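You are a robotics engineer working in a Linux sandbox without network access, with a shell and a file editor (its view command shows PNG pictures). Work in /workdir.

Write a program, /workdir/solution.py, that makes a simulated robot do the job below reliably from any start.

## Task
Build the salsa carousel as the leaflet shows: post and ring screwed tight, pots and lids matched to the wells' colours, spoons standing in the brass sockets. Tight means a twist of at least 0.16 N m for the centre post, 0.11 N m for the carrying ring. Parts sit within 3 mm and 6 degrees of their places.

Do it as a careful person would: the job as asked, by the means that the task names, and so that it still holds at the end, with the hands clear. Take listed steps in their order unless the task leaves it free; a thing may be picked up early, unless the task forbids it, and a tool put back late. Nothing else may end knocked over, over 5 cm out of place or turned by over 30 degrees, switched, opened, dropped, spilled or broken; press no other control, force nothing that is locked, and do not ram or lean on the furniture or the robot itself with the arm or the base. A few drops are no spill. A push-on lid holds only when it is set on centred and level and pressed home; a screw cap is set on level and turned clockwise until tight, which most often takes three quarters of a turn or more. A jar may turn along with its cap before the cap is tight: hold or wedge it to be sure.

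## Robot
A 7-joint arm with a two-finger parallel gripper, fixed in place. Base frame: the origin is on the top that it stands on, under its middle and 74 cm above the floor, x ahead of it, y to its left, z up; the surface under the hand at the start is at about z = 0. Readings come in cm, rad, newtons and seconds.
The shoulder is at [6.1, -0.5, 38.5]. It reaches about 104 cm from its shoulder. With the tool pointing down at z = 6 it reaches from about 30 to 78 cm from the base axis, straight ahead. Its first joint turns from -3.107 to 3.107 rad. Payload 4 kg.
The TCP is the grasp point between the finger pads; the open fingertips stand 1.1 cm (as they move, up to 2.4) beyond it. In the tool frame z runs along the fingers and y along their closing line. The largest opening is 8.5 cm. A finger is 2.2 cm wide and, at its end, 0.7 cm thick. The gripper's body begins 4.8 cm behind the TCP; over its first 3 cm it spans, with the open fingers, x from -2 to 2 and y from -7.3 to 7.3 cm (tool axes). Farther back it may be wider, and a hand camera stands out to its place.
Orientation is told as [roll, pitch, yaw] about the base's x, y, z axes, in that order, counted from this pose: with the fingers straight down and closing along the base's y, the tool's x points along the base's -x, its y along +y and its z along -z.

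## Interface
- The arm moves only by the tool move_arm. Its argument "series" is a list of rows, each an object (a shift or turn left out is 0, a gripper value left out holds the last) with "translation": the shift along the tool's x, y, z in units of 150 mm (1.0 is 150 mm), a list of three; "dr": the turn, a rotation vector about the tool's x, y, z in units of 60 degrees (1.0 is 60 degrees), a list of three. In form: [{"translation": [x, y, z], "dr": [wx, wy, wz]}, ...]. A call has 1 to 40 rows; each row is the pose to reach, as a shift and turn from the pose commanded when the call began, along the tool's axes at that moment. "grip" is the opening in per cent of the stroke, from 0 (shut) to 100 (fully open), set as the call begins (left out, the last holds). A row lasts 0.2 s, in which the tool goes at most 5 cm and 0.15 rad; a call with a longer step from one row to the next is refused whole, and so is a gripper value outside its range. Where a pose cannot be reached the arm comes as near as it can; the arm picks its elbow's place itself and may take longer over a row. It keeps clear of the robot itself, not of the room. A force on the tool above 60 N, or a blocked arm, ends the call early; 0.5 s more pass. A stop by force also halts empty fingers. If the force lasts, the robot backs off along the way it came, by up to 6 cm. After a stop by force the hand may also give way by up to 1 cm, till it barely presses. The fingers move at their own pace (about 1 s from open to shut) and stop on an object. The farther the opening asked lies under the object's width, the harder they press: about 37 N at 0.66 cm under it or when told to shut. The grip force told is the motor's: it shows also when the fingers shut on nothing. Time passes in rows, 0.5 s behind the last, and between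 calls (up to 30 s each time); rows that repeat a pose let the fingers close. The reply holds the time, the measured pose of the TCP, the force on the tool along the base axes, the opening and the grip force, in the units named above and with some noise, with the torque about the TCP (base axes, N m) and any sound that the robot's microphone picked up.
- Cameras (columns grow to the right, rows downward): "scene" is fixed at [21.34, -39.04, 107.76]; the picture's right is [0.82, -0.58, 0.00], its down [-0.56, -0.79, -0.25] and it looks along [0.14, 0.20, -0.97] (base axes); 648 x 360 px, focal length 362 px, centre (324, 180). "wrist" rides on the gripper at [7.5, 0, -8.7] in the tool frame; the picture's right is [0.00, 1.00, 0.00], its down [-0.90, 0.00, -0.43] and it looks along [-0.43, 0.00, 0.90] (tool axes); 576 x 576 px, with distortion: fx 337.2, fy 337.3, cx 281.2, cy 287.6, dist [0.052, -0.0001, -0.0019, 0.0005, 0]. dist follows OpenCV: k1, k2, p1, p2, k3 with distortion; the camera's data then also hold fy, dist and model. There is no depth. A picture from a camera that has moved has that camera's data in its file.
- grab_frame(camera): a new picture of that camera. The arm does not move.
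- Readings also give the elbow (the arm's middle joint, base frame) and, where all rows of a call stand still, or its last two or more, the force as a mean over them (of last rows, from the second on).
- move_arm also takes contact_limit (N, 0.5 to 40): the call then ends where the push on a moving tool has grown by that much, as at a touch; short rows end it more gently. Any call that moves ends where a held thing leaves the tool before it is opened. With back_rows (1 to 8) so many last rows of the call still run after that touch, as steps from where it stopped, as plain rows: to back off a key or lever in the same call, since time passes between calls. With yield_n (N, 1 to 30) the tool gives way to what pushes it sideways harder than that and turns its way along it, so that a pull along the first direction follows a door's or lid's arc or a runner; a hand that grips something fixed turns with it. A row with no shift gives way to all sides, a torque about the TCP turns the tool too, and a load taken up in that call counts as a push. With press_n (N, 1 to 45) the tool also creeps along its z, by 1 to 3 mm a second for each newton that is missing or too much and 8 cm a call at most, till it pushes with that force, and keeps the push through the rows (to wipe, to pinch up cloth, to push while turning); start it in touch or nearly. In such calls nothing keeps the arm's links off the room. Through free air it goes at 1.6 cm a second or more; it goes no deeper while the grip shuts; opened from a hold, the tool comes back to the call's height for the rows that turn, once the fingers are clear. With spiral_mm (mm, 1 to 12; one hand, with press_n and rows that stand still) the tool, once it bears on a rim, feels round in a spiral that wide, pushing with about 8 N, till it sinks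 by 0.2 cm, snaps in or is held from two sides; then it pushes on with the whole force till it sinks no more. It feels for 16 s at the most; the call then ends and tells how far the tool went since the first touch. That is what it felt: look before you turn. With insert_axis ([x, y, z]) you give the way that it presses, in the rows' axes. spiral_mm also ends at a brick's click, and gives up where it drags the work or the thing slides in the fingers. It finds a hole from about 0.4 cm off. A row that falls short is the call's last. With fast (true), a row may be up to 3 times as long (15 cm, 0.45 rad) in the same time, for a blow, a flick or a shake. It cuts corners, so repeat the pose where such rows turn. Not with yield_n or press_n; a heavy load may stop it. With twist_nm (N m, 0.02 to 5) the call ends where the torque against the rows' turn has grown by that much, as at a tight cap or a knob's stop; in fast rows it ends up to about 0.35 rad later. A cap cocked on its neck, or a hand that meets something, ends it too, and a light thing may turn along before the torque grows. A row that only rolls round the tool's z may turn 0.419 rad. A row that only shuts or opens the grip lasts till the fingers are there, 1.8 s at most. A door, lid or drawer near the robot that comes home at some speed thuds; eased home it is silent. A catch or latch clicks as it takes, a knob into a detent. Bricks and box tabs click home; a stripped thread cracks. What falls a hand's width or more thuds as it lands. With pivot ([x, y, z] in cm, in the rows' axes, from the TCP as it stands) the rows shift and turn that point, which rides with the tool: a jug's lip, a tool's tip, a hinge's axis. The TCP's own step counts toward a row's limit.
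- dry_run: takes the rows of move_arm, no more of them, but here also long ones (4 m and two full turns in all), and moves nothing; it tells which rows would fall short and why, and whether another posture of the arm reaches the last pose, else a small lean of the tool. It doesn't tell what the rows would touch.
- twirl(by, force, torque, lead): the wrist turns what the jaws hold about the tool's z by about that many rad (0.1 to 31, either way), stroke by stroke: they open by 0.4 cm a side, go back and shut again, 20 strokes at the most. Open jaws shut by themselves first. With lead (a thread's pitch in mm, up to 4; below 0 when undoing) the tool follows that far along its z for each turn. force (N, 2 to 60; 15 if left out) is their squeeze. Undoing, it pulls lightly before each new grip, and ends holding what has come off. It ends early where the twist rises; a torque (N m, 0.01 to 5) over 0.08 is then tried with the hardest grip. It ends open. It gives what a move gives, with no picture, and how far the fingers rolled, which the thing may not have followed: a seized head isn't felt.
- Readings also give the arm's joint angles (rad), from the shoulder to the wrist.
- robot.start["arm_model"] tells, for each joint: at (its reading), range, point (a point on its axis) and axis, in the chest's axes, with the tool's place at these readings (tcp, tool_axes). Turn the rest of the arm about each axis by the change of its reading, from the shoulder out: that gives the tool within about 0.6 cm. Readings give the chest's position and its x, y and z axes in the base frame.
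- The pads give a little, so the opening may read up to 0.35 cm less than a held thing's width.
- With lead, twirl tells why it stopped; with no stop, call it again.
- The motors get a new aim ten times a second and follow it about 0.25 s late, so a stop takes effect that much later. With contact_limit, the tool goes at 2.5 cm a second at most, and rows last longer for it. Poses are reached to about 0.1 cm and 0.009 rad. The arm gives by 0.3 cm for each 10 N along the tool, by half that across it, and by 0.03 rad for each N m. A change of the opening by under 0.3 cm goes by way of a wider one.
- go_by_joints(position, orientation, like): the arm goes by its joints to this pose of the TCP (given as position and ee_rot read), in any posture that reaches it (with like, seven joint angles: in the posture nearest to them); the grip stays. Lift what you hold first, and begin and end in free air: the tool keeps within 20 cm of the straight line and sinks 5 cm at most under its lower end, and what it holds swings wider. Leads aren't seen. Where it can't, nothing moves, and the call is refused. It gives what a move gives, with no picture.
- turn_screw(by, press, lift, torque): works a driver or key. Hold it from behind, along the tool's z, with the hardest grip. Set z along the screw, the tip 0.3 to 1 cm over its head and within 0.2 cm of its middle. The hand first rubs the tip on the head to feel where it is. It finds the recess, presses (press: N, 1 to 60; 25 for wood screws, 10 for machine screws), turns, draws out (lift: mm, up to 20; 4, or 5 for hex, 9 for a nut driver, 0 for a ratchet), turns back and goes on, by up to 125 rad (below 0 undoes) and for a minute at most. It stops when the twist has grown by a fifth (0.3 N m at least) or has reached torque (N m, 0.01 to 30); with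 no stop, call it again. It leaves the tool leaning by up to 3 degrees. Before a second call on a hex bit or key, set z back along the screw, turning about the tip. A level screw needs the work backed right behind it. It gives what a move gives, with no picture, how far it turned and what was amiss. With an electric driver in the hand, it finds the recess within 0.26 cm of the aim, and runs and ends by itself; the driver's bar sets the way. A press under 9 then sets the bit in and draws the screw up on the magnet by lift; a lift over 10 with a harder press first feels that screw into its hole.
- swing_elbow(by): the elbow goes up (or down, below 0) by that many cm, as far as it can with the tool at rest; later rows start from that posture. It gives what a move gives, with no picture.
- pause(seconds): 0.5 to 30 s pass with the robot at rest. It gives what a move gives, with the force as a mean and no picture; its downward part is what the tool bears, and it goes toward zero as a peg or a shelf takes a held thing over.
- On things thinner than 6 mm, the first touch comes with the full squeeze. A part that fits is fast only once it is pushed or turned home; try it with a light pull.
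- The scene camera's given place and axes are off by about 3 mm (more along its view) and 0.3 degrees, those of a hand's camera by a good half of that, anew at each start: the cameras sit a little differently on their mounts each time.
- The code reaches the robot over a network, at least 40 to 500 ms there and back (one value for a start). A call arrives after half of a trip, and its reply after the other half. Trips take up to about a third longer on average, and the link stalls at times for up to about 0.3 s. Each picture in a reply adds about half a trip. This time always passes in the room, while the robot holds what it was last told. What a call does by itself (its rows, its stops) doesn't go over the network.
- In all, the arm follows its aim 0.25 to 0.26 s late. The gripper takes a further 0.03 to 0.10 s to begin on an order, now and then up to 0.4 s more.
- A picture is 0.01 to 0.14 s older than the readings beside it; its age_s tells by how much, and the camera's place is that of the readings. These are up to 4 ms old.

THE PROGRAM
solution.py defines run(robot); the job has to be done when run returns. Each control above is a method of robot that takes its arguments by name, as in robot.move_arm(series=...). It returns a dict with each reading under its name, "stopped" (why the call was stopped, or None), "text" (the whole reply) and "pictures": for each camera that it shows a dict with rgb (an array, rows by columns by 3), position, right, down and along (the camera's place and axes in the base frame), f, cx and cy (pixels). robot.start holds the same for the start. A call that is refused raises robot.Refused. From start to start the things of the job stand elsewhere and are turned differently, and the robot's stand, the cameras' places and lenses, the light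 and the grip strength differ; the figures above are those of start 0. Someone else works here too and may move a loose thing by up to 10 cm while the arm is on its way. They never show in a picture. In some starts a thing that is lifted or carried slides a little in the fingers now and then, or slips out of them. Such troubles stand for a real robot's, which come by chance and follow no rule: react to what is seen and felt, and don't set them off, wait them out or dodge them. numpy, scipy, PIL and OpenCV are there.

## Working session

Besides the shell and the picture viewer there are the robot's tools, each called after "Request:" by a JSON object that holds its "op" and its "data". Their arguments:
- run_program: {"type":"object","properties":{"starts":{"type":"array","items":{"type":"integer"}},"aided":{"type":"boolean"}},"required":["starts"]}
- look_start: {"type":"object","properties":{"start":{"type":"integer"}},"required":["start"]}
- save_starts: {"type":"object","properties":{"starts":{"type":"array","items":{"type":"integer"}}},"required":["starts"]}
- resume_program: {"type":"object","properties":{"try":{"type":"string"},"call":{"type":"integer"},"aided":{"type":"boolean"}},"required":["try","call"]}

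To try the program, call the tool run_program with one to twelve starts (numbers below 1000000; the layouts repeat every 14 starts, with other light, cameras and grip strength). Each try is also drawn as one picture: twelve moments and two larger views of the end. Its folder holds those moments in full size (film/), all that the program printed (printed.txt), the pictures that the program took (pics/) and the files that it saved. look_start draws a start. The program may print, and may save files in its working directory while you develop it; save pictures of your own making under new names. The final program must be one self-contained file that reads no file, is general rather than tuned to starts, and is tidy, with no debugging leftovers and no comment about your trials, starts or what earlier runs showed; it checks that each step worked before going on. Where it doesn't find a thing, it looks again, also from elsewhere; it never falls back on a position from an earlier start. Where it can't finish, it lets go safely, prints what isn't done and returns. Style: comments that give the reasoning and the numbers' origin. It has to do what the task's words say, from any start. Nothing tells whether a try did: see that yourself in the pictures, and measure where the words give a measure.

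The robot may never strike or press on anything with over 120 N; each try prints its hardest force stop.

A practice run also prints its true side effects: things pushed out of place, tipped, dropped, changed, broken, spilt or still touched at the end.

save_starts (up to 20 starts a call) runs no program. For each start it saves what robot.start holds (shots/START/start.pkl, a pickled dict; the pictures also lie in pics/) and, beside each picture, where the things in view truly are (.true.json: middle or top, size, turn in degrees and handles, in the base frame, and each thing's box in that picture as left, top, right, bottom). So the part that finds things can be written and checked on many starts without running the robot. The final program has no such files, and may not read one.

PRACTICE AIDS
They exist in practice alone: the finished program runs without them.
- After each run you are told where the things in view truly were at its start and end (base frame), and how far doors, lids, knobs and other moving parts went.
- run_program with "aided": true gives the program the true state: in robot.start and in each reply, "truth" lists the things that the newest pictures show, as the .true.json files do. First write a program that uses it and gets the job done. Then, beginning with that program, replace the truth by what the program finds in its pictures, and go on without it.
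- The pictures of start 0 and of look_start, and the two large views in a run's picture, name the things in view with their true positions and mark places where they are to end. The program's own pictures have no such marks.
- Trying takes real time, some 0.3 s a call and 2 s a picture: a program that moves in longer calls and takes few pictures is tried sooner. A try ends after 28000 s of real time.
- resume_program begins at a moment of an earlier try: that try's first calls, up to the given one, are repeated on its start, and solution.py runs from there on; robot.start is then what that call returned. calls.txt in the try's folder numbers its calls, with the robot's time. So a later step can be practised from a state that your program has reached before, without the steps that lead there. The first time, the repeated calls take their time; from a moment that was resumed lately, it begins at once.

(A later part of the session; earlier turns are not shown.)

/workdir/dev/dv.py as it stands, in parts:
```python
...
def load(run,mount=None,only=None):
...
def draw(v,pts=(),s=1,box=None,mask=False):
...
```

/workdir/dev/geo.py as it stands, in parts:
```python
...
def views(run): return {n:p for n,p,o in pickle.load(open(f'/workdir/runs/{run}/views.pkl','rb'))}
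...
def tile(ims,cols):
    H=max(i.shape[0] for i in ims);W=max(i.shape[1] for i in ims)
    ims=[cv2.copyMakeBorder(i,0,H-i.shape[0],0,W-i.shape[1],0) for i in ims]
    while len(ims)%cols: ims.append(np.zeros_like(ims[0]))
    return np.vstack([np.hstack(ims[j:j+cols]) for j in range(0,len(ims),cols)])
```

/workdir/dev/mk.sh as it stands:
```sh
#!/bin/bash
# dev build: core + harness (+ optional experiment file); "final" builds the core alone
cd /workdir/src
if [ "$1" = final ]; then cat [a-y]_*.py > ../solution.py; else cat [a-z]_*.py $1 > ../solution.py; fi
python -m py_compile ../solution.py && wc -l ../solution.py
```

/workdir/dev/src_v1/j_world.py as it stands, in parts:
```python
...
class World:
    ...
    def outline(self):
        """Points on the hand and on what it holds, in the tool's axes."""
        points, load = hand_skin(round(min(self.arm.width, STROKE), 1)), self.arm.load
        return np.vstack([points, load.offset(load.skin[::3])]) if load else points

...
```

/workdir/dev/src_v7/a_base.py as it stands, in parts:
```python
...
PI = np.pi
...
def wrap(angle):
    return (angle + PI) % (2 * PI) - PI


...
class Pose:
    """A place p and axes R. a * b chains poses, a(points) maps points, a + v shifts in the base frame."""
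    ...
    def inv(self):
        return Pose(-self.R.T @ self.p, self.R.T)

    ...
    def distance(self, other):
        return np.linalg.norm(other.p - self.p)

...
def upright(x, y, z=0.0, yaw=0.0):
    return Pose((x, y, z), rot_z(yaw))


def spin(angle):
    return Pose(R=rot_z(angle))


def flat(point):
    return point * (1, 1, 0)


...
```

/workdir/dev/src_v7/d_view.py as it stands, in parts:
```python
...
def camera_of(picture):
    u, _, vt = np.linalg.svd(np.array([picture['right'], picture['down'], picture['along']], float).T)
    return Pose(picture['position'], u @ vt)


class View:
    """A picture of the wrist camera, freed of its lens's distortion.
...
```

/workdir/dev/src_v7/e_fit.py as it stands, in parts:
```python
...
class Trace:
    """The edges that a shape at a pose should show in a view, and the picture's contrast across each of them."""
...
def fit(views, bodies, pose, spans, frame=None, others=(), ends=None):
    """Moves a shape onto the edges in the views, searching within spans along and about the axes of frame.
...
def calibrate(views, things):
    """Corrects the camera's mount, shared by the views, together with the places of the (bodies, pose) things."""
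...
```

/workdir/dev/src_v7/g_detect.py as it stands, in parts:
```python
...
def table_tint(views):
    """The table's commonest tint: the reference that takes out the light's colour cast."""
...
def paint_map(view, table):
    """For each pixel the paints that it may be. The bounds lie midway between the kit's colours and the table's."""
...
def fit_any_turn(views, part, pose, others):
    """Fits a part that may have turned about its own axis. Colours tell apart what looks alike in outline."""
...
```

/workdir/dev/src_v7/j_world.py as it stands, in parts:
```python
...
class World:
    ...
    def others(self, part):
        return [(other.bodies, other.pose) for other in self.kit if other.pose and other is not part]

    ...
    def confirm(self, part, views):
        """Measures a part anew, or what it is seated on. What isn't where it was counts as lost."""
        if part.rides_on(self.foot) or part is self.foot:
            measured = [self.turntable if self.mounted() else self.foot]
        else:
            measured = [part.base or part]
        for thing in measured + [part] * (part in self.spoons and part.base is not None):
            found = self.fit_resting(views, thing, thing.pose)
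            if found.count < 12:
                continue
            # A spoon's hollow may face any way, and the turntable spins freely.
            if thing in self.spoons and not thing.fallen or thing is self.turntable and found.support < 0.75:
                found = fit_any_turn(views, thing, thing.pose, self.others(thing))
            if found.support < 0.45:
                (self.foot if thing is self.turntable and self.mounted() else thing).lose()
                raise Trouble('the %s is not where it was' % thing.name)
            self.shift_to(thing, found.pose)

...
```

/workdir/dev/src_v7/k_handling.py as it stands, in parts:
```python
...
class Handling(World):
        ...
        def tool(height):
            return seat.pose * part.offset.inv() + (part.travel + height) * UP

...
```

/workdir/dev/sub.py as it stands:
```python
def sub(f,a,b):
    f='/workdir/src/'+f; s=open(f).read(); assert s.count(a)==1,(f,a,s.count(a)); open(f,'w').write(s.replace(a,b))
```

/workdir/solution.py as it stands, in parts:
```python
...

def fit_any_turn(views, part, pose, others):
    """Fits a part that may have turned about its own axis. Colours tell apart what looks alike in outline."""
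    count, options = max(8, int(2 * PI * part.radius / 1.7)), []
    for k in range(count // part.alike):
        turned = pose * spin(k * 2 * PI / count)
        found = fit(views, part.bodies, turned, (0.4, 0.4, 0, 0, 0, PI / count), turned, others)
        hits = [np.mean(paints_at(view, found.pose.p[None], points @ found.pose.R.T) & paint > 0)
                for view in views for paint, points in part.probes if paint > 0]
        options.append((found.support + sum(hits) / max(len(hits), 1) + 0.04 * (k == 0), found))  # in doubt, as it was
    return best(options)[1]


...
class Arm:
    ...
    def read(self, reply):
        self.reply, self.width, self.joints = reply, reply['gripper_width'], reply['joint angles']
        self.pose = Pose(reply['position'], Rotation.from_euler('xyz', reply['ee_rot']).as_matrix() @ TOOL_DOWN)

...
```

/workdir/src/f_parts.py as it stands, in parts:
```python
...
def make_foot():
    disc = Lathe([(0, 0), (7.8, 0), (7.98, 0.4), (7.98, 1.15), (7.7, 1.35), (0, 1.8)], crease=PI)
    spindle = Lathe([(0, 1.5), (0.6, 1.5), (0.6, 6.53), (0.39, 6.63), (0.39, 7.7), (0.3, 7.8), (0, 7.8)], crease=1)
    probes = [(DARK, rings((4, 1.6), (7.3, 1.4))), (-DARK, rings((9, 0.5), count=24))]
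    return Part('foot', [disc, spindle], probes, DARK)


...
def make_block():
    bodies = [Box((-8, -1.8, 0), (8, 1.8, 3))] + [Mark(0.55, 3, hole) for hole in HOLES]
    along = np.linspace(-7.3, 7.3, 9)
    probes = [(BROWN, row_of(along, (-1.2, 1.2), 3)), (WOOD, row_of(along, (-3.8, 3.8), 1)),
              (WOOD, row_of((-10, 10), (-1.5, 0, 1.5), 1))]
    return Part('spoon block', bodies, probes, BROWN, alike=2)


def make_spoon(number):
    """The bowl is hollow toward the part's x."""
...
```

View /tmp/b.png

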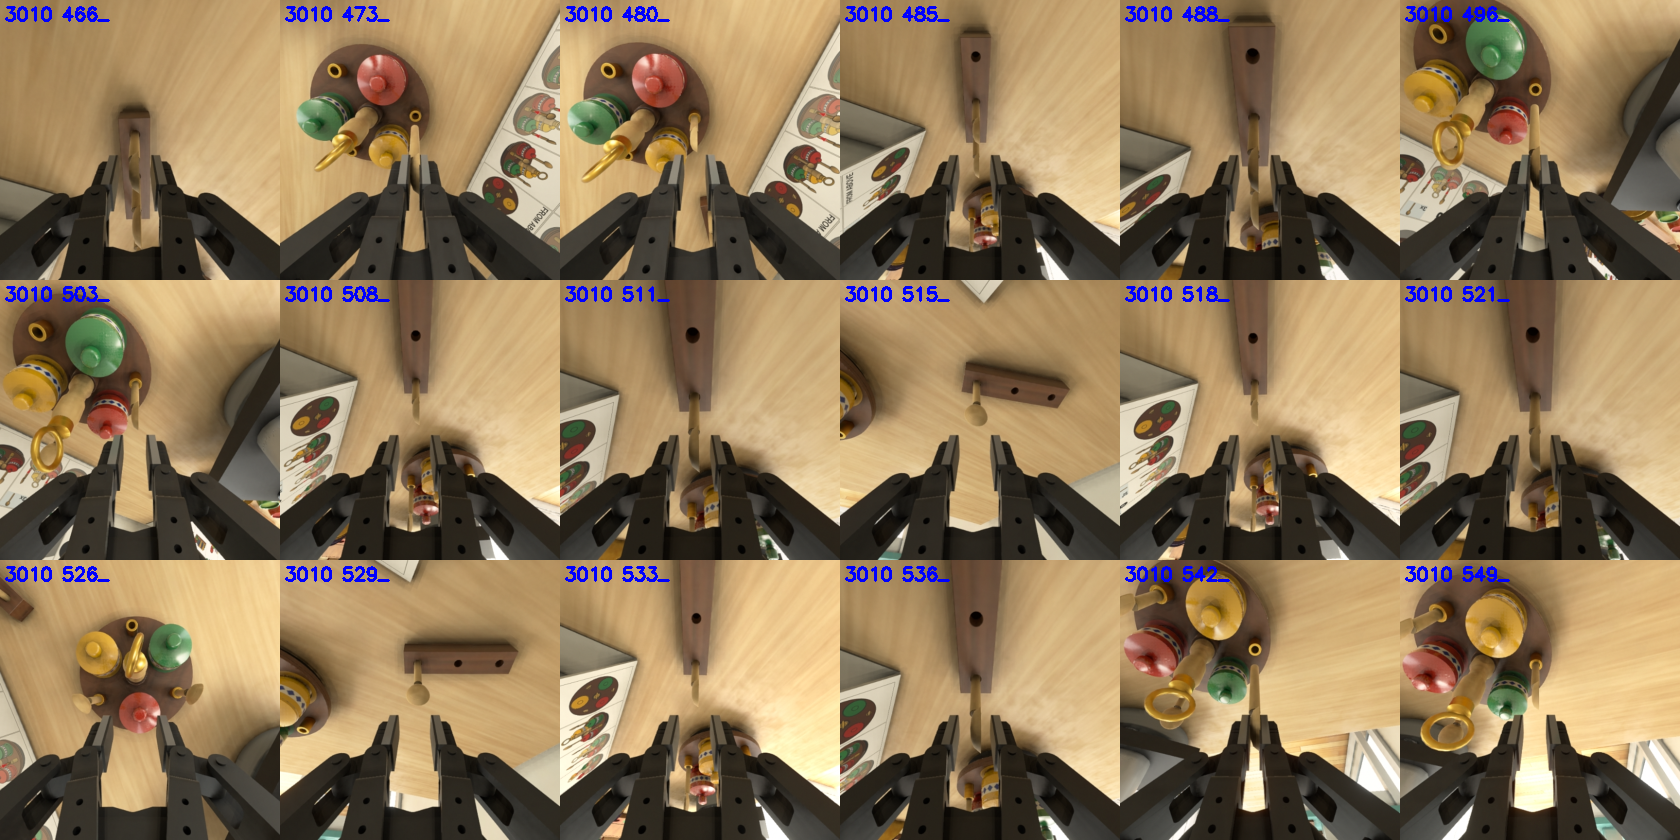

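View /tmp/c.png

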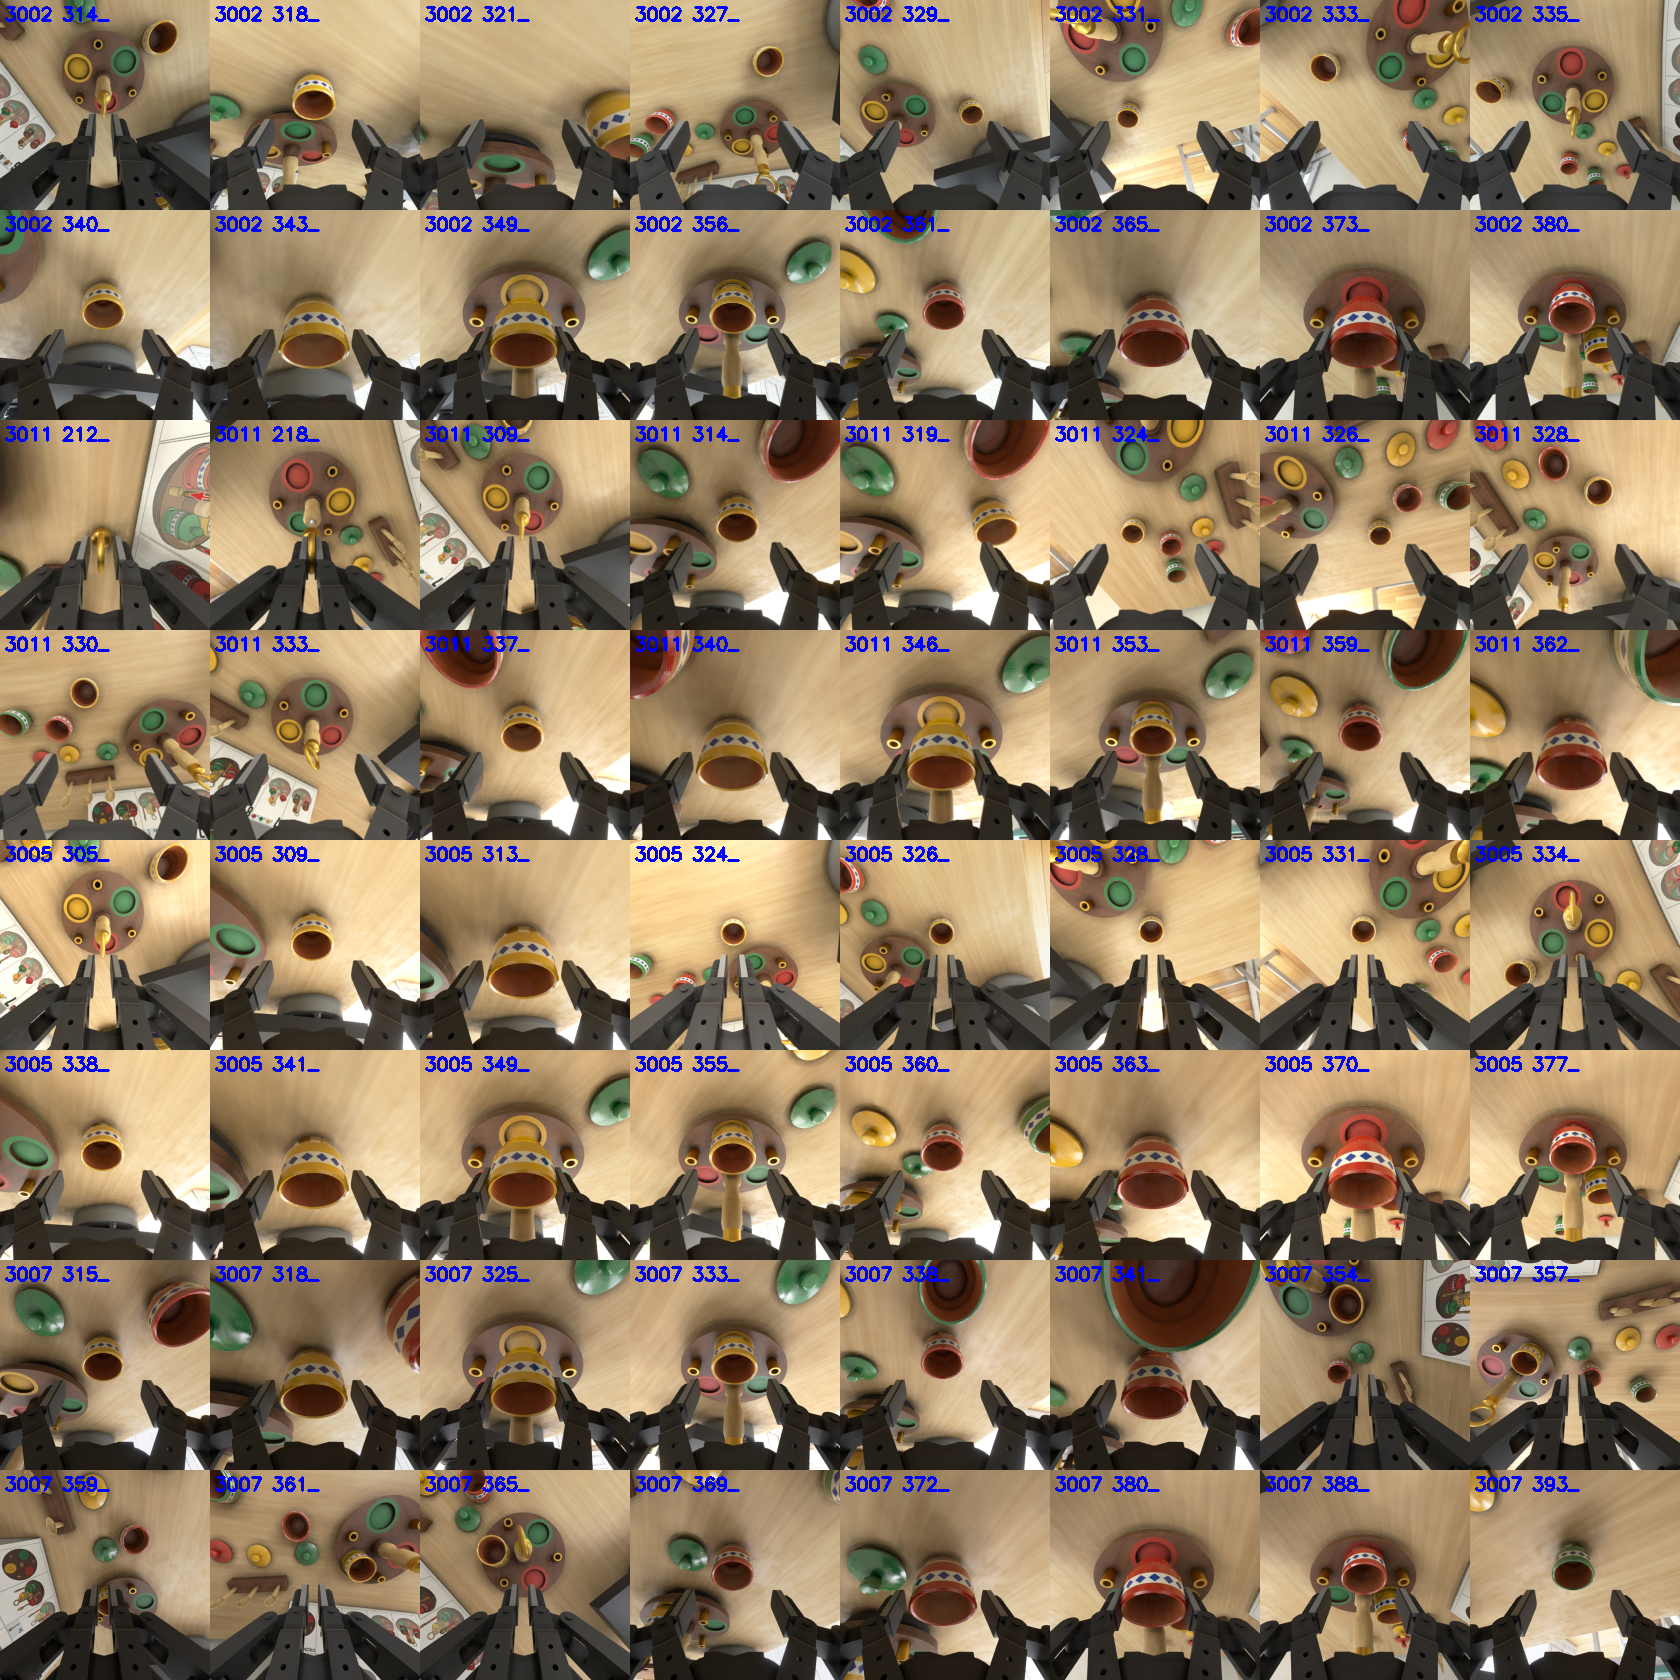

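```bash
cd /workdir && cat dev/dv.py && cat src/z_dev.py && cat runs/037_start3010/pics/511_wrist.json && cat dev/sub.py && ls runs | awk -F_ '{print $1}' | uniq -c | tail -12
```

```text
import sys,pickle,glob,os
def load_src(*names):
    code=''.join(open(f).read() for f in sorted(glob.glob('/workdir/src/[a-y]_*.py')) if not names or os.path.basename(f)[0] in names)
    g={}; exec(compile(code,'src','exec'),g); return g
globals().update(load_src())
from geo import tile
def tool_of(o): return Pose(o['position'],Rotation.from_euler('xyz',o['ee_rot']).as_matrix()@TOOL_DOWN)
def load(run,mount=None,only=None):
    mount=np.zeros(6) if mount is None else mount; V={}
    for n,p,o in pickle.load(open(f'/workdir/runs/{run}/views.pkl','rb')):
        if only and not only(n): continue
        if p['rgb'].ndim<3: p['rgb']=cv2.imdecode(p['rgb'],1)
        if p['rgb'].shape[0]!=576: continue
        if 'position' not in o:
            cam=Pose(p['position'],np.array([p['right'],p['down'],p['along']]).T); t=cam*Pose((7.5,0,-8.7),np.array([[0,1,0],[-0.9026,0,-0.4305],[-0.4305,0,0.9026]]).T).inv()
            o=dict(o,position=t.p,ee_rot=Rotation.from_matrix(t.R@TOOL_DOWN).as_euler('xyz'),gripper_width=8.5)
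        v=View(p,tool_of(o),o['gripper_width'],o.get('mount',mount)); v.truth=o.get('truth'); v.o=o; v.name=n; V[n]=v
    return V
def draw(v,pts=(),s=1,box=None,mask=False):
    im=np.uint8(v.soft[:,:,::-1].clip(0,255)).copy()
    if mask: im[v.free<0.5]=im[v.free<0.5]//2+np.uint8([90,0,0])
    x0,y0,x1,y1=box or (0,0,576,576)
    im=cv2.resize(im[y0:y1,x0:x1],None,fx=s,fy=s,interpolation=cv2.INTER_CUBIC)
    for uv,c in pts:
        for u in uv: cv2.circle(im,(int((u[0]-x0+0.5)*s*16-8),int((u[1]-y0+0.5)*s*16-8)),14,c,-1,cv2.LINE_AA,4)
    im=np.ascontiguousarray(im[::-1,::-1]); cv2.putText(im,getattr(v,'name',''),(4,14),0,0.5,(0,255,255),1); return im

# ======== development harness (not in the final program)
import pickle, time, traceback
_log=open('log.txt','w'); _views=[]; _S=dict(n=0,truth=None,job=None,tag='')
def _p(*a): print(*a,file=_log,flush=True)
def _r(x,n=2): return str(np.round(np.asarray(x,float),n).tolist()).replace(' ','')
class _Robot:
    def __init__(s,r): s._r=r; s.start=r.start; s.Refused=r.Refused
    def __getattr__(s,name):
        f=getattr(s._r,name)
        def g(**kw):
            o=f(**kw); _S['n']+=1
            if name=='grab_frame':
                _S['truth']=o.get('truth'); a=_S['job'].arm; p=dict(o['pictures']['wrist'])
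                p['rgb']=cv2.imencode('.png',p['rgb'])[1]
                _views.append((f"{_S['n']}_{_S['tag']}",p,dict({k:v for k,v in a.reply.items() if k not in('pictures','text','arm_model')},truth=_S['truth'],mount=a.mount.copy())))
                _p('  c',_S['n'],'look'); return o
            opts={k:(round(v,1) if isinstance(v,float) else v) for k,v in kw.items() if k!='series'}
            std=('stopped in','mean force','clock','position','ee_rot','ft_force','wrist_torque','gripper_width','grasp_force','joint a','elbow','joints allow','chest')
            ex=' | '.join(l for l in o['text'].split('\n') if not l.startswith(std))
            _p('  c',_S['n'],name[:5],len(kw.get('series',())),opts or '',_r(o['position']),_r(o['ee_rot']),'F',_r(o.get('mean force',o['ft_force']),1),'T',o['wrist_torque'][2],'w',o['gripper_width'],'j',_r(o['joint angles'][2:3]+o['joint angles'][4:],1),'t',o['clock'],('STOP '+o['stopped'][11:110]) if o['stopped'] else '',ex[:200])
            return o
        return g
print=lambda *a,_o=print,**k:(_p('PRINT',*a),_o(*a)) if 'file' not in k else _o(*a,**k)
_KEY={'foot':'carousel foot','leaflet':'salsa carousel leaflet'}
def _err(part):
    if not _S['truth'] or not part.pose: return ''
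    key=_KEY.get(part.name) or ('salsa pot' if part.name.endswith('pot') else 'pot lid' if part.name.endswith('lid') else 'salsa spoon' if part.name[-1].isdigit() else part.name)
    mid=part.pose((0,0,5.4 if key=='salsa spoon' else part.skin[:,2].max()/2))
    T=[t for t in _S['truth'] if t['name']==key]
    if not T: return 'unseen'
    t=min(T,key=lambda t:np.linalg.norm(t['centre']-mid)); e=mid-t['centre']
    y='' if part.alike==ROUND else ' yaw %.1f'%np.degrees(wrap((part.pose.yaw-np.radians(t['yaw'])-{'turntable':PI/2,'salsa spoon':-PI/2}.get(key,0))*part.alike)/part.alike)
    return f"err {_r(e)}{y} tilt {np.degrees(part.pose.tilt):.1f}/{t['tilt']}"+(' BIG' if np.abs(e[:2]).max()>0.25 else '')
_fit=fit; _fits=[]
def fit(*a,**k):
    r=_fit(*a,**k); _fits.append(r); return r
def _fs():
    s=' '.join('%.2f/%d'%(r.support,r.count) for r in (_fits if len(_fits)<4 else [_fits[0],max(_fits,key=lambda r:r.support),_fits[-1]]))+(' (%d fits)'%len(_fits) if len(_fits)>3 else ''); _fits.clear(); return s
def _wrap(cls,name,after=False):
    f=getattr(cls,name)
    def g(self,*a,**k):
        part=a[0] if a and isinstance(a[0],Part) else None
        if not after:
            _p(name.upper(),part.name if part else ''); _S['tag']=name+'_'+(part.name.replace(' ','') if part else '')
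        else: _fits.clear()
        try: r=f(self,*a,**k)
        except Trouble as e:
            if after: _p('  !!',name,repr(e),_fs())
            raise
        if after:
            if name=='confirm' and (part is self.foot or part.rides_on(self.foot) and part not in self.spoons) and self.mounted(): part=self.turntable
            x=''
            if name=='seated': x='misfit %.2f off %s'%(self.misfit(part,_fits[-1].pose),_r((part.pose.inv()*_fits[-1].pose)(part.middle)-part.middle))
            if name=='search': x='worth %.2f'%r[0]+(' at %s tilt %.0f'%(_r(r[1](part.middle)),np.degrees(r[1].tilt)) if r[1] else '')
            _p(' ',name,part.name if part else '',r if isinstance(r,(bool,np.bool_)) else '',_fs(),x,_r(part.pose.p) if part and part.pose else '',_err(part) if part else '',
                     'hand '+_r(part.offset.p)+_r(part.offset.R[:,2],3) if part and part.base is self.arm else '', _r(self.arm.mount,4) if name=='calibrate' else '')
        return r
    setattr(cls,name,g)
for _n in ('survey','take','lift','set_in','screw','tighten','let_go','locate','verify','put_down','recover','inspect','stand_clear'): _wrap(Job,_n)
for _n in ('confirm','measure_held','find','calibrate','seated','search','locate'): _wrap(Job,_n,True)
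_init=Job.__init__
def _i(self,robot): _S['job']=self; _init(self,robot)
Job.__init__=_i
_run=run
def run(robot):
    t=time.time()
    try: globals().get('_experiment',_run)(_Robot(robot))
    except Exception: traceback.print_exc(); _p(traceback.format_exc())
    finally:
        pickle.dump(_views,open('views.pkl','wb')); print('calls',_S['n'],'pics',len(_views),'real %.0f cpu %.0f'%(time.time()-t,time.process_time()))
{"position": [70.19, -11.42, 18.05], "right": [-0.3454, -0.9385, -0.0007], "down": [-0.7182, 0.2639, 0.6438], "along": [-0.604, 0.2229, -0.7652], "f": 337.2, "cx": 281.2, "cy": 287.6, "fy": 337.3, "dist": [0.052, -0.0001, -0.0019, 0.0005, 0], "model": "radial", "age_s": 0.043}def sub(f,a,b):
    f='/workdir/src/'+f; s=open(f).read(); assert s.count(a)==1,(f,a,s.count(a)); open(f,'w').write(s.replace(a,b))
     12 019
     12 020
     12 021
     12 029
      1 030
     11 031
     12 032
     10 033
     12 034
     12 035
     12 036
     12 037
```

```bash
cd /workdir && cat > dev/t37.py <<'E'
import sys,json; sys.path.insert(0,'/workdir/dev')
from dv import *
def lv(run,n,width,mount):
    b='/workdir/runs/%s/pics/%03d_wrist'%(run,n); p=json.load(open(b+'.json')); p['rgb']=cv2.imread(b+'.png')[:,:,::-1]
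    t=camera_of(p)*Pose((7.5,0,-8.7),np.array([[0,1,0],[-0.9026,0,-0.4305],[-0.4305,0,0.9026]]).T).inv()
    v=View(p,t,width,mount); v.name=str(n); return v
run='037_start3010'; mount=np.zeros(6)
V=[lv(run,n,8.5,mount) for n in (5,7,9,12,14,19,23,27)]
tint=table_tint(V[:5]); foot=make_foot()
print(calibrate(V,[(foot.bodies,upright(36,-5.9))])[0].p,mount.round(4))
block=make_block(); sp=make_spoon(3); ims=[]
for n in (508,511,518,521,533,536):
    v=lv(run,n,2.6,mount); v.paints=paint_map(v,tint)
    bp=fit([v],block.bodies,upright(67.1,-10.1,0,np.radians(-19)),(.3,.3,0,0,0,.05)).pose
    print(n,bp.p.round(2))
    for yaw in (PI/2,-PI/2):
        pose=bp*upright(-6,0,0.6,yaw); oth=[(block.bodies,bp)]
        f=fit([v],sp.bodies,pose,(.6,.6,0,0,0,.14),Pose(pose(sp.middle)),oth)
        g=fit_any_turn([v],sp,pose,oth)
        print('   start yaw %.0f rest %.2f/%d'%(np.degrees(pose.yaw),f.support,f.count),'any: turn %.0f shift %.2f %.2f/%d'%(np.degrees(wrap(g.pose.yaw-pose.yaw)),g.pose.distance(pose),g.support,g.count))
        if yaw>0:
            print('    ',' '.join('%.0f:%.2f/%d'%(np.degrees(wrap(r.pose.yaw-pose.yaw)),r.support,r.count) for r in [fit([v],sp.bodies,pose*spin(k*PI/4),(.4,.4,0,0,0,PI/8),pose*spin(k*PI/4),oth) for k in range(8)]))
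            ims.append(draw(v,[(Trace(v,sp.bodies,f.pose,oth,0).uv,(0,255,0)),(Trace(v,sp.bodies,g.pose,oth,0).uv,(0,0,255))],2.5,(225,190,345,430)))
cv2.imwrite('/tmp/a.png',tile(ims,6))
E
python dev/t37.py; grep -l "keeps changing" runs/*/printed.txt
```

```text
[36.02342327 -5.87431012  0.        ] [ 0.1623 -0.0537 -0.2704 -0.0015  0.0019  0.0011]
508 [ 67.13 -10.09   0.  ]
   start yaw 71 rest 0.62/66 any: turn 179 shift 0.11 0.81/66
     -2:0.60/66 66:0.47/73 94:0.46/73 131:0.57/71 179:0.81/66 -148:0.47/78 -110:0.37/81 -33:0.51/81
   start yaw -109 rest 0.81/66 any: turn -1 shift 0.11 0.81/66
511 [ 67.13 -10.1    0.  ]
   start yaw 71 rest 0.67/83 any: turn -5 shift 0.29 0.69/84
     -5:0.69/84 51:0.57/80 74:0.67/74 145:0.53/86 180:0.70/84 -148:0.59/100 -91:0.70/70 -34:0.52/95
   start yaw -109 rest 0.74/84 any: turn -0 shift 0.05 0.70/84
518 [ 67.11 -10.11   0.  ]
   start yaw 71 rest 0.52/66 any: turn 177 shift 0.11 0.68/66
     -3:0.54/66 60:0.42/73 116:0.49/73 138:0.50/71 177:0.68/66 -152:0.53/81 -75:0.41/81 -37:0.40/78
   start yaw -109 rest 0.66/68 any: turn -3 shift 0.11 0.68/66
521 [ 67.12 -10.1    0.  ]
   start yaw 71 rest 0.71/84 any: turn 180 shift 0.04 0.75/82
     -4:0.70/84 35:0.57/82 77:0.70/75 145:0.61/85 180:0.75/82 -148:0.60/97 -107:0.73/75 -36:0.55/96
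   start yaw -109 rest 0.75/84 any: turn -0 shift 0.04 0.75/82
533 [ 67.12 -10.1    0.  ]
   start yaw 71 rest 0.64/66 any: turn 180 shift 0.10 0.79/66
     -2:0.60/82 23:0.50/68 77:0.50/75 137:0.55/72 180:0.79/66 -147:0.50/82 -93:0.42/82 -33:0.51/81
   start yaw -109 rest 0.77/66 any: turn -0 shift 0.10 0.79/66
536 [ 67.14 -10.12   0.  ]
   start yaw 71 rest 0.62/100 any: turn -92 shift 0.33 0.71/71
     -3:0.62/100 33:0.61/87 105:0.62/75 150:0.55/87 -180:0.70/83 -146:0.61/95 -92:0.71/71 -33:0.57/100
   start yaw -109 rest 0.77/83 any: turn 0 shift 0.05 0.70/83
runs/019_start40/printed.txt
runs/020_start41/printed.txt
runs/021_start58/printed.txt
runs/033_start149/printed.txt
runs/037_start3010/printed.txt
```

View /tmp/a.png

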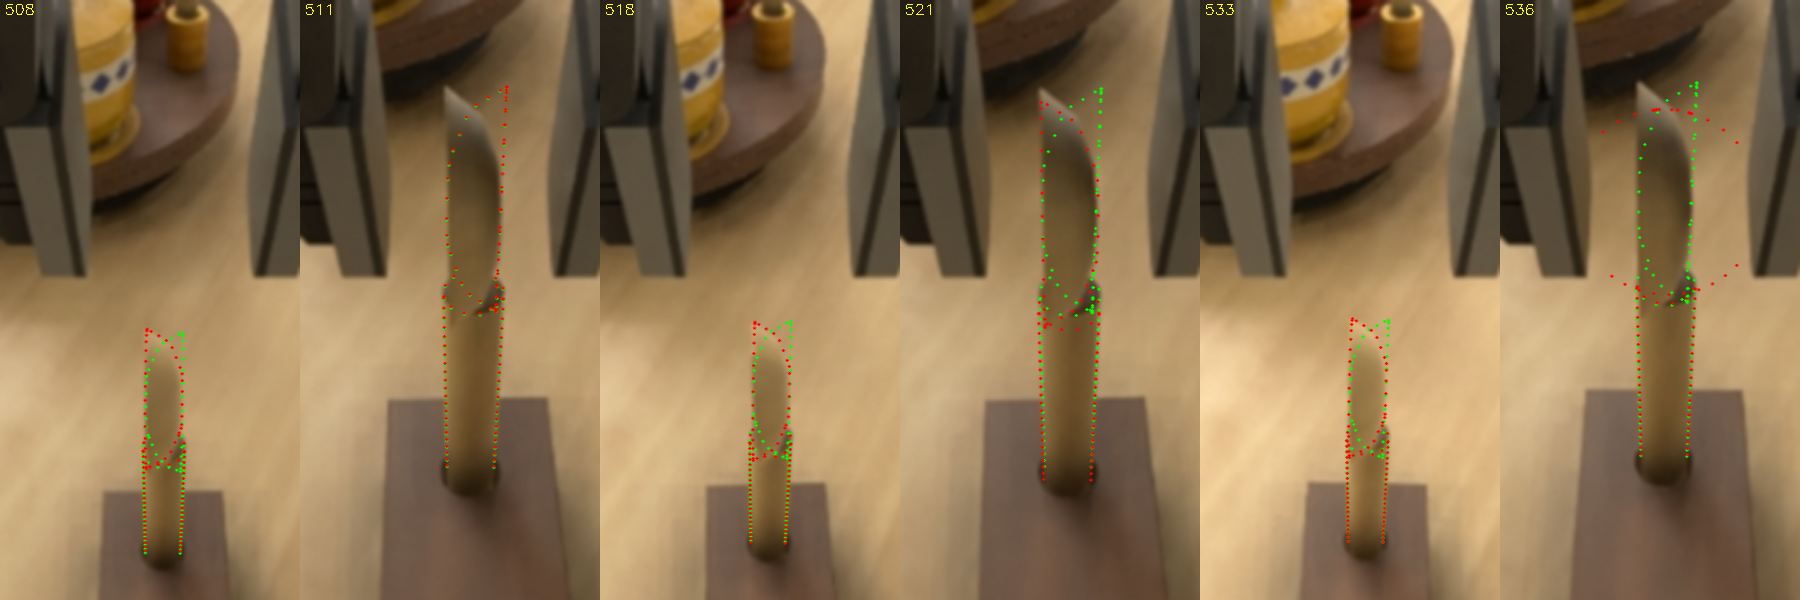

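```bash
cd /workdir && nproc && ls runs/*/views.pkl | awk -F/ '{print $2}' | cut -c1-3 | uniq -c; for r in 019_start40 020_start41 021_start58 033_start149; do grep "keeps changing" runs/$r/printed.txt; done
cat > dev/t38.py <<'E'
import sys,json; sys.path.insert(0,'/workdir/dev')
from dv import *
from multiprocessing import Pool
cv2.setNumThreads(1)
def one(run):
    V=load(run,only=lambda n:'take_spoon' in n); block=make_block(); sp=make_spoon(3); out=[]
    for n,v in V.items():
        if not v.truth: continue
        S=[t for t in v.truth if t['name']=='salsa spoon']; B=[t for t in v.truth if t['name']=='spoon block']
        if not S or not B: continue
        poses=[upright(*t['centre'][:2],0.6,np.radians(t['yaw'])-PI/2) for t in S if abs(t['centre'][2]-6)<0.2]
        if not poses: continue
        pose=min(poses,key=lambda p:np.linalg.norm(flat(p.p-v.tool.p)))
        if np.linalg.norm(flat(pose.p-v.tool.p))>2.6: continue
        oth=[(block.bodies,upright(*B[0]['centre'][:2],0,np.radians(B[0]['yaw'])))]+[(sp.bodies,p) for p in poses if p is not pose]
        f=fit([v],sp.bodies,pose,(.6,.6,0,0,0,.14),Pose(pose(sp.middle)),oth)
        R=[fit([v],sp.bodies,f.pose*spin(k*PI/4),(.4,.4,0,0,0,PI/8),f.pose*spin(k*PI/4),oth) for k in range(8)]
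        out.append((run,n,v.tool.p[2],f.support,[r.support for r in R],[r.count for r in R],np.degrees(wrap(f.pose.yaw-pose.yaw)),np.degrees(wrap(R[0].pose.yaw-pose.yaw))))
    return out
runs=[os.path.basename(os.path.dirname(f)) for f in sorted(glob.glob('/workdir/runs/03[2356]_*/views.pkl')+glob.glob('/workdir/runs/029_*/views.pkl'))]
with Pool(4) as p: res=sum(p.map(one,runs),[])
pickle.dump(res,open('/tmp/sp.pkl','wb'))
for name,sel in (('hover',lambda z:z>15),('close',lambda z:z<15)):
    r=[x for x in res if sel(x[2])]; S=np.array([x[4] for x in r]); rest=np.array([x[3] for x in r])
    q=lambda a:np.percentile(a,[0,1,5,25,50,95,100]).round(2)
    print(name,len(r),'rest',q(rest),'\n true',q(S[:,0]),'\n true-flip',q(S[:,0]-S[:,4]),'\n true-other',q(S[:,0]-S[:,[1,2,3,5,6,7]].max(1)),'\n other',q(S[:,[1,2,3,5,6,7]].max(1)),'\n yawerr',q(np.abs([x[6] for x in r])),q(np.abs([x[7] for x in r])))
E
OMP_NUM_THREADS=1 python dev/t38.py
```

```text
2
      1 002
      1 003
      1 004
      1 006
      1 007
      1 008
      1 009
      1 010
      1 011
      1 012
     12 013
      1 014
      4 015
      5 016
     12 018
      5 019
      8 020
      4 021
     11 029
      1 030
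     11 031
     11 032
     10 033
     12 035
     12 036
spoon 1: it keeps changing its place
spoon 1: it keeps changing its place
spoon 2: it keeps changing its place
spoon 3: it keeps changing its place
spoon 2: it keeps changing its place
spoon 3: it keeps changing its place
hover 310 rest [0.64 0.71 0.8  0.87 0.91 0.96 0.98] 
 true [0.68 0.7  0.79 0.87 0.91 0.96 0.98] 
 true-flip [0.04 0.05 0.1  0.17 0.21 0.33 0.44] 
 true-other [0.13 0.15 0.2  0.27 0.31 0.4  0.48] 
 other [0.42 0.47 0.51 0.55 0.58 0.67 0.73] 
 yawerr [0.   0.01 0.08 0.39 0.88 2.79 8.15] [0.01 0.04 0.1  0.4  0.95 2.89 8.29]
close 167 rest [0.61 0.68 0.75 0.82 0.85 0.91 0.95] 
 true [0.67 0.71 0.75 0.82 0.86 0.91 0.93] 
 true-flip [-0.    0.03  0.07  0.13  0.18  0.29  0.37] 
 true-other [-0.04  0.02  0.07  0.13  0.17  0.26  0.29] 
 other [0.48 0.54 0.61 0.65 0.69 0.76 0.79] 
 yawerr [0.   0.01 0.04 0.32 0.81 2.85 4.37] [0.01 0.01 0.06 0.37 0.74 3.23 4.49]
```

```bash
cd /workdir && cp -r src dev/src_v8 && python - <<'E'
import sys; sys.path.insert(0,'dev')
from sub import sub
import glob,os
f=[os.path.basename(x) for x in glob.glob('src/*.py') if 'def fit_any_turn' in open(x).read()][0]
sub(f,'''def fit_any_turn(views, part, pose, others):
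    """Fits a part that may have turned about its own axis. Colours tell apart what looks alike in outline."""
''','''def fit_any_turn(views, part, pose, others, halves=False):
    """Fits a part that may have turned about its own axis, by any angle or by half turns only.

    Colours tell apart what looks alike in outline.
    """
''')
sub(f,"    for k in range(count // part.alike):\n        turned","    for k in (0, count // 2) if halves else range(count // part.alike):\n        turned")
sub('j_world.py','''                found = fit_any_turn(views, thing, thing.pose, self.others(thing))
''','''                # A bowl between the fingers, 11 cm up, stands edge-on, however well wood grain mimics its rim.
                flanked = thing in self.spoons and views[0].tool.distance(thing.pose) < 13
                found = fit_any_turn(views, thing, thing.pose, self.others(thing), halves=flanked)
''')
E
dev/mk.sh final && awk 'length>120' solution.py && diff solution.py dev/solution_037.py
sed -i 's/g=fit_any_turn(\[v\],sp,pose,oth)/g=fit_any_turn([v],sp,pose,oth,v.tool.distance(pose)<13); print("   dist %.1f"%v.tool.distance(pose),end="")/' dev/t37.py && python dev/t37.py | grep -v "^     "
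```

```text
1975 ../solution.py
861,865c861,862
< def fit_any_turn(views, part, pose, others, halves=False):
<     """Fits a part that may have turned about its own axis, by any angle or by half turns only.
< 
<     Colours tell apart what looks alike in outline.
<     """
---
> def fit_any_turn(views, part, pose, others):
>     """Fits a part that may have turned about its own axis. Colours tell apart what looks alike in outline."""
867c864
<     for k in (0, count // 2) if halves else range(count // part.alike):
---
>     for k in range(count // part.alike):
1291,1293c1288
<                 # A bowl between the fingers, 11 cm up, stands edge-on, however well wood grain mimics its rim.
<                 flanked = thing in self.spoons and views[0].tool.distance(thing.pose) < 13
<                 found = fit_any_turn(views, thing, thing.pose, self.others(thing), halves=flanked)
---
>                 found = fit_any_turn(views, thing, thing.pose, self.others(thing))
[36.02342327 -5.87431012  0.        ] [ 0.1623 -0.0537 -0.2704 -0.0015  0.0019  0.0011]
508 [ 67.13 -10.09   0.  ]
   dist 17.8   start yaw 71 rest 0.62/66 any: turn 179 shift 0.11 0.81/66
   dist 17.8   start yaw -109 rest 0.81/66 any: turn -1 shift 0.11 0.81/66
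511 [ 67.13 -10.1    0.  ]
   dist 10.9   start yaw 71 rest 0.67/83 any: turn -5 shift 0.29 0.69/84
   dist 10.9   start yaw -109 rest 0.74/84 any: turn -0 shift 0.05 0.70/84
518 [ 67.11 -10.11   0.  ]
   dist 17.9   start yaw 71 rest 0.52/66 any: turn 177 shift 0.11 0.68/66
   dist 17.9   start yaw -109 rest 0.66/68 any: turn -3 shift 0.11 0.68/66
521 [ 67.12 -10.1    0.  ]
   dist 10.9   start yaw 71 rest 0.71/84 any: turn 180 shift 0.04 0.75/82
   dist 10.9   start yaw -109 rest 0.75/84 any: turn -0 shift 0.04 0.75/82
533 [ 67.12 -10.1    0.  ]
   dist 17.8   start yaw 71 rest 0.64/66 any: turn 180 shift 0.10 0.79/66
   dist 17.8   start yaw -109 rest 0.77/66 any: turn -0 shift 0.10 0.79/66
536 [ 67.14 -10.12   0.  ]
   dist 11.0   start yaw 71 rest 0.62/100 any: turn -180 shift 0.05 0.70/83
   dist 11.0   start yaw -109 rest 0.77/83 any: turn 0 shift 0.05 0.70/83
```

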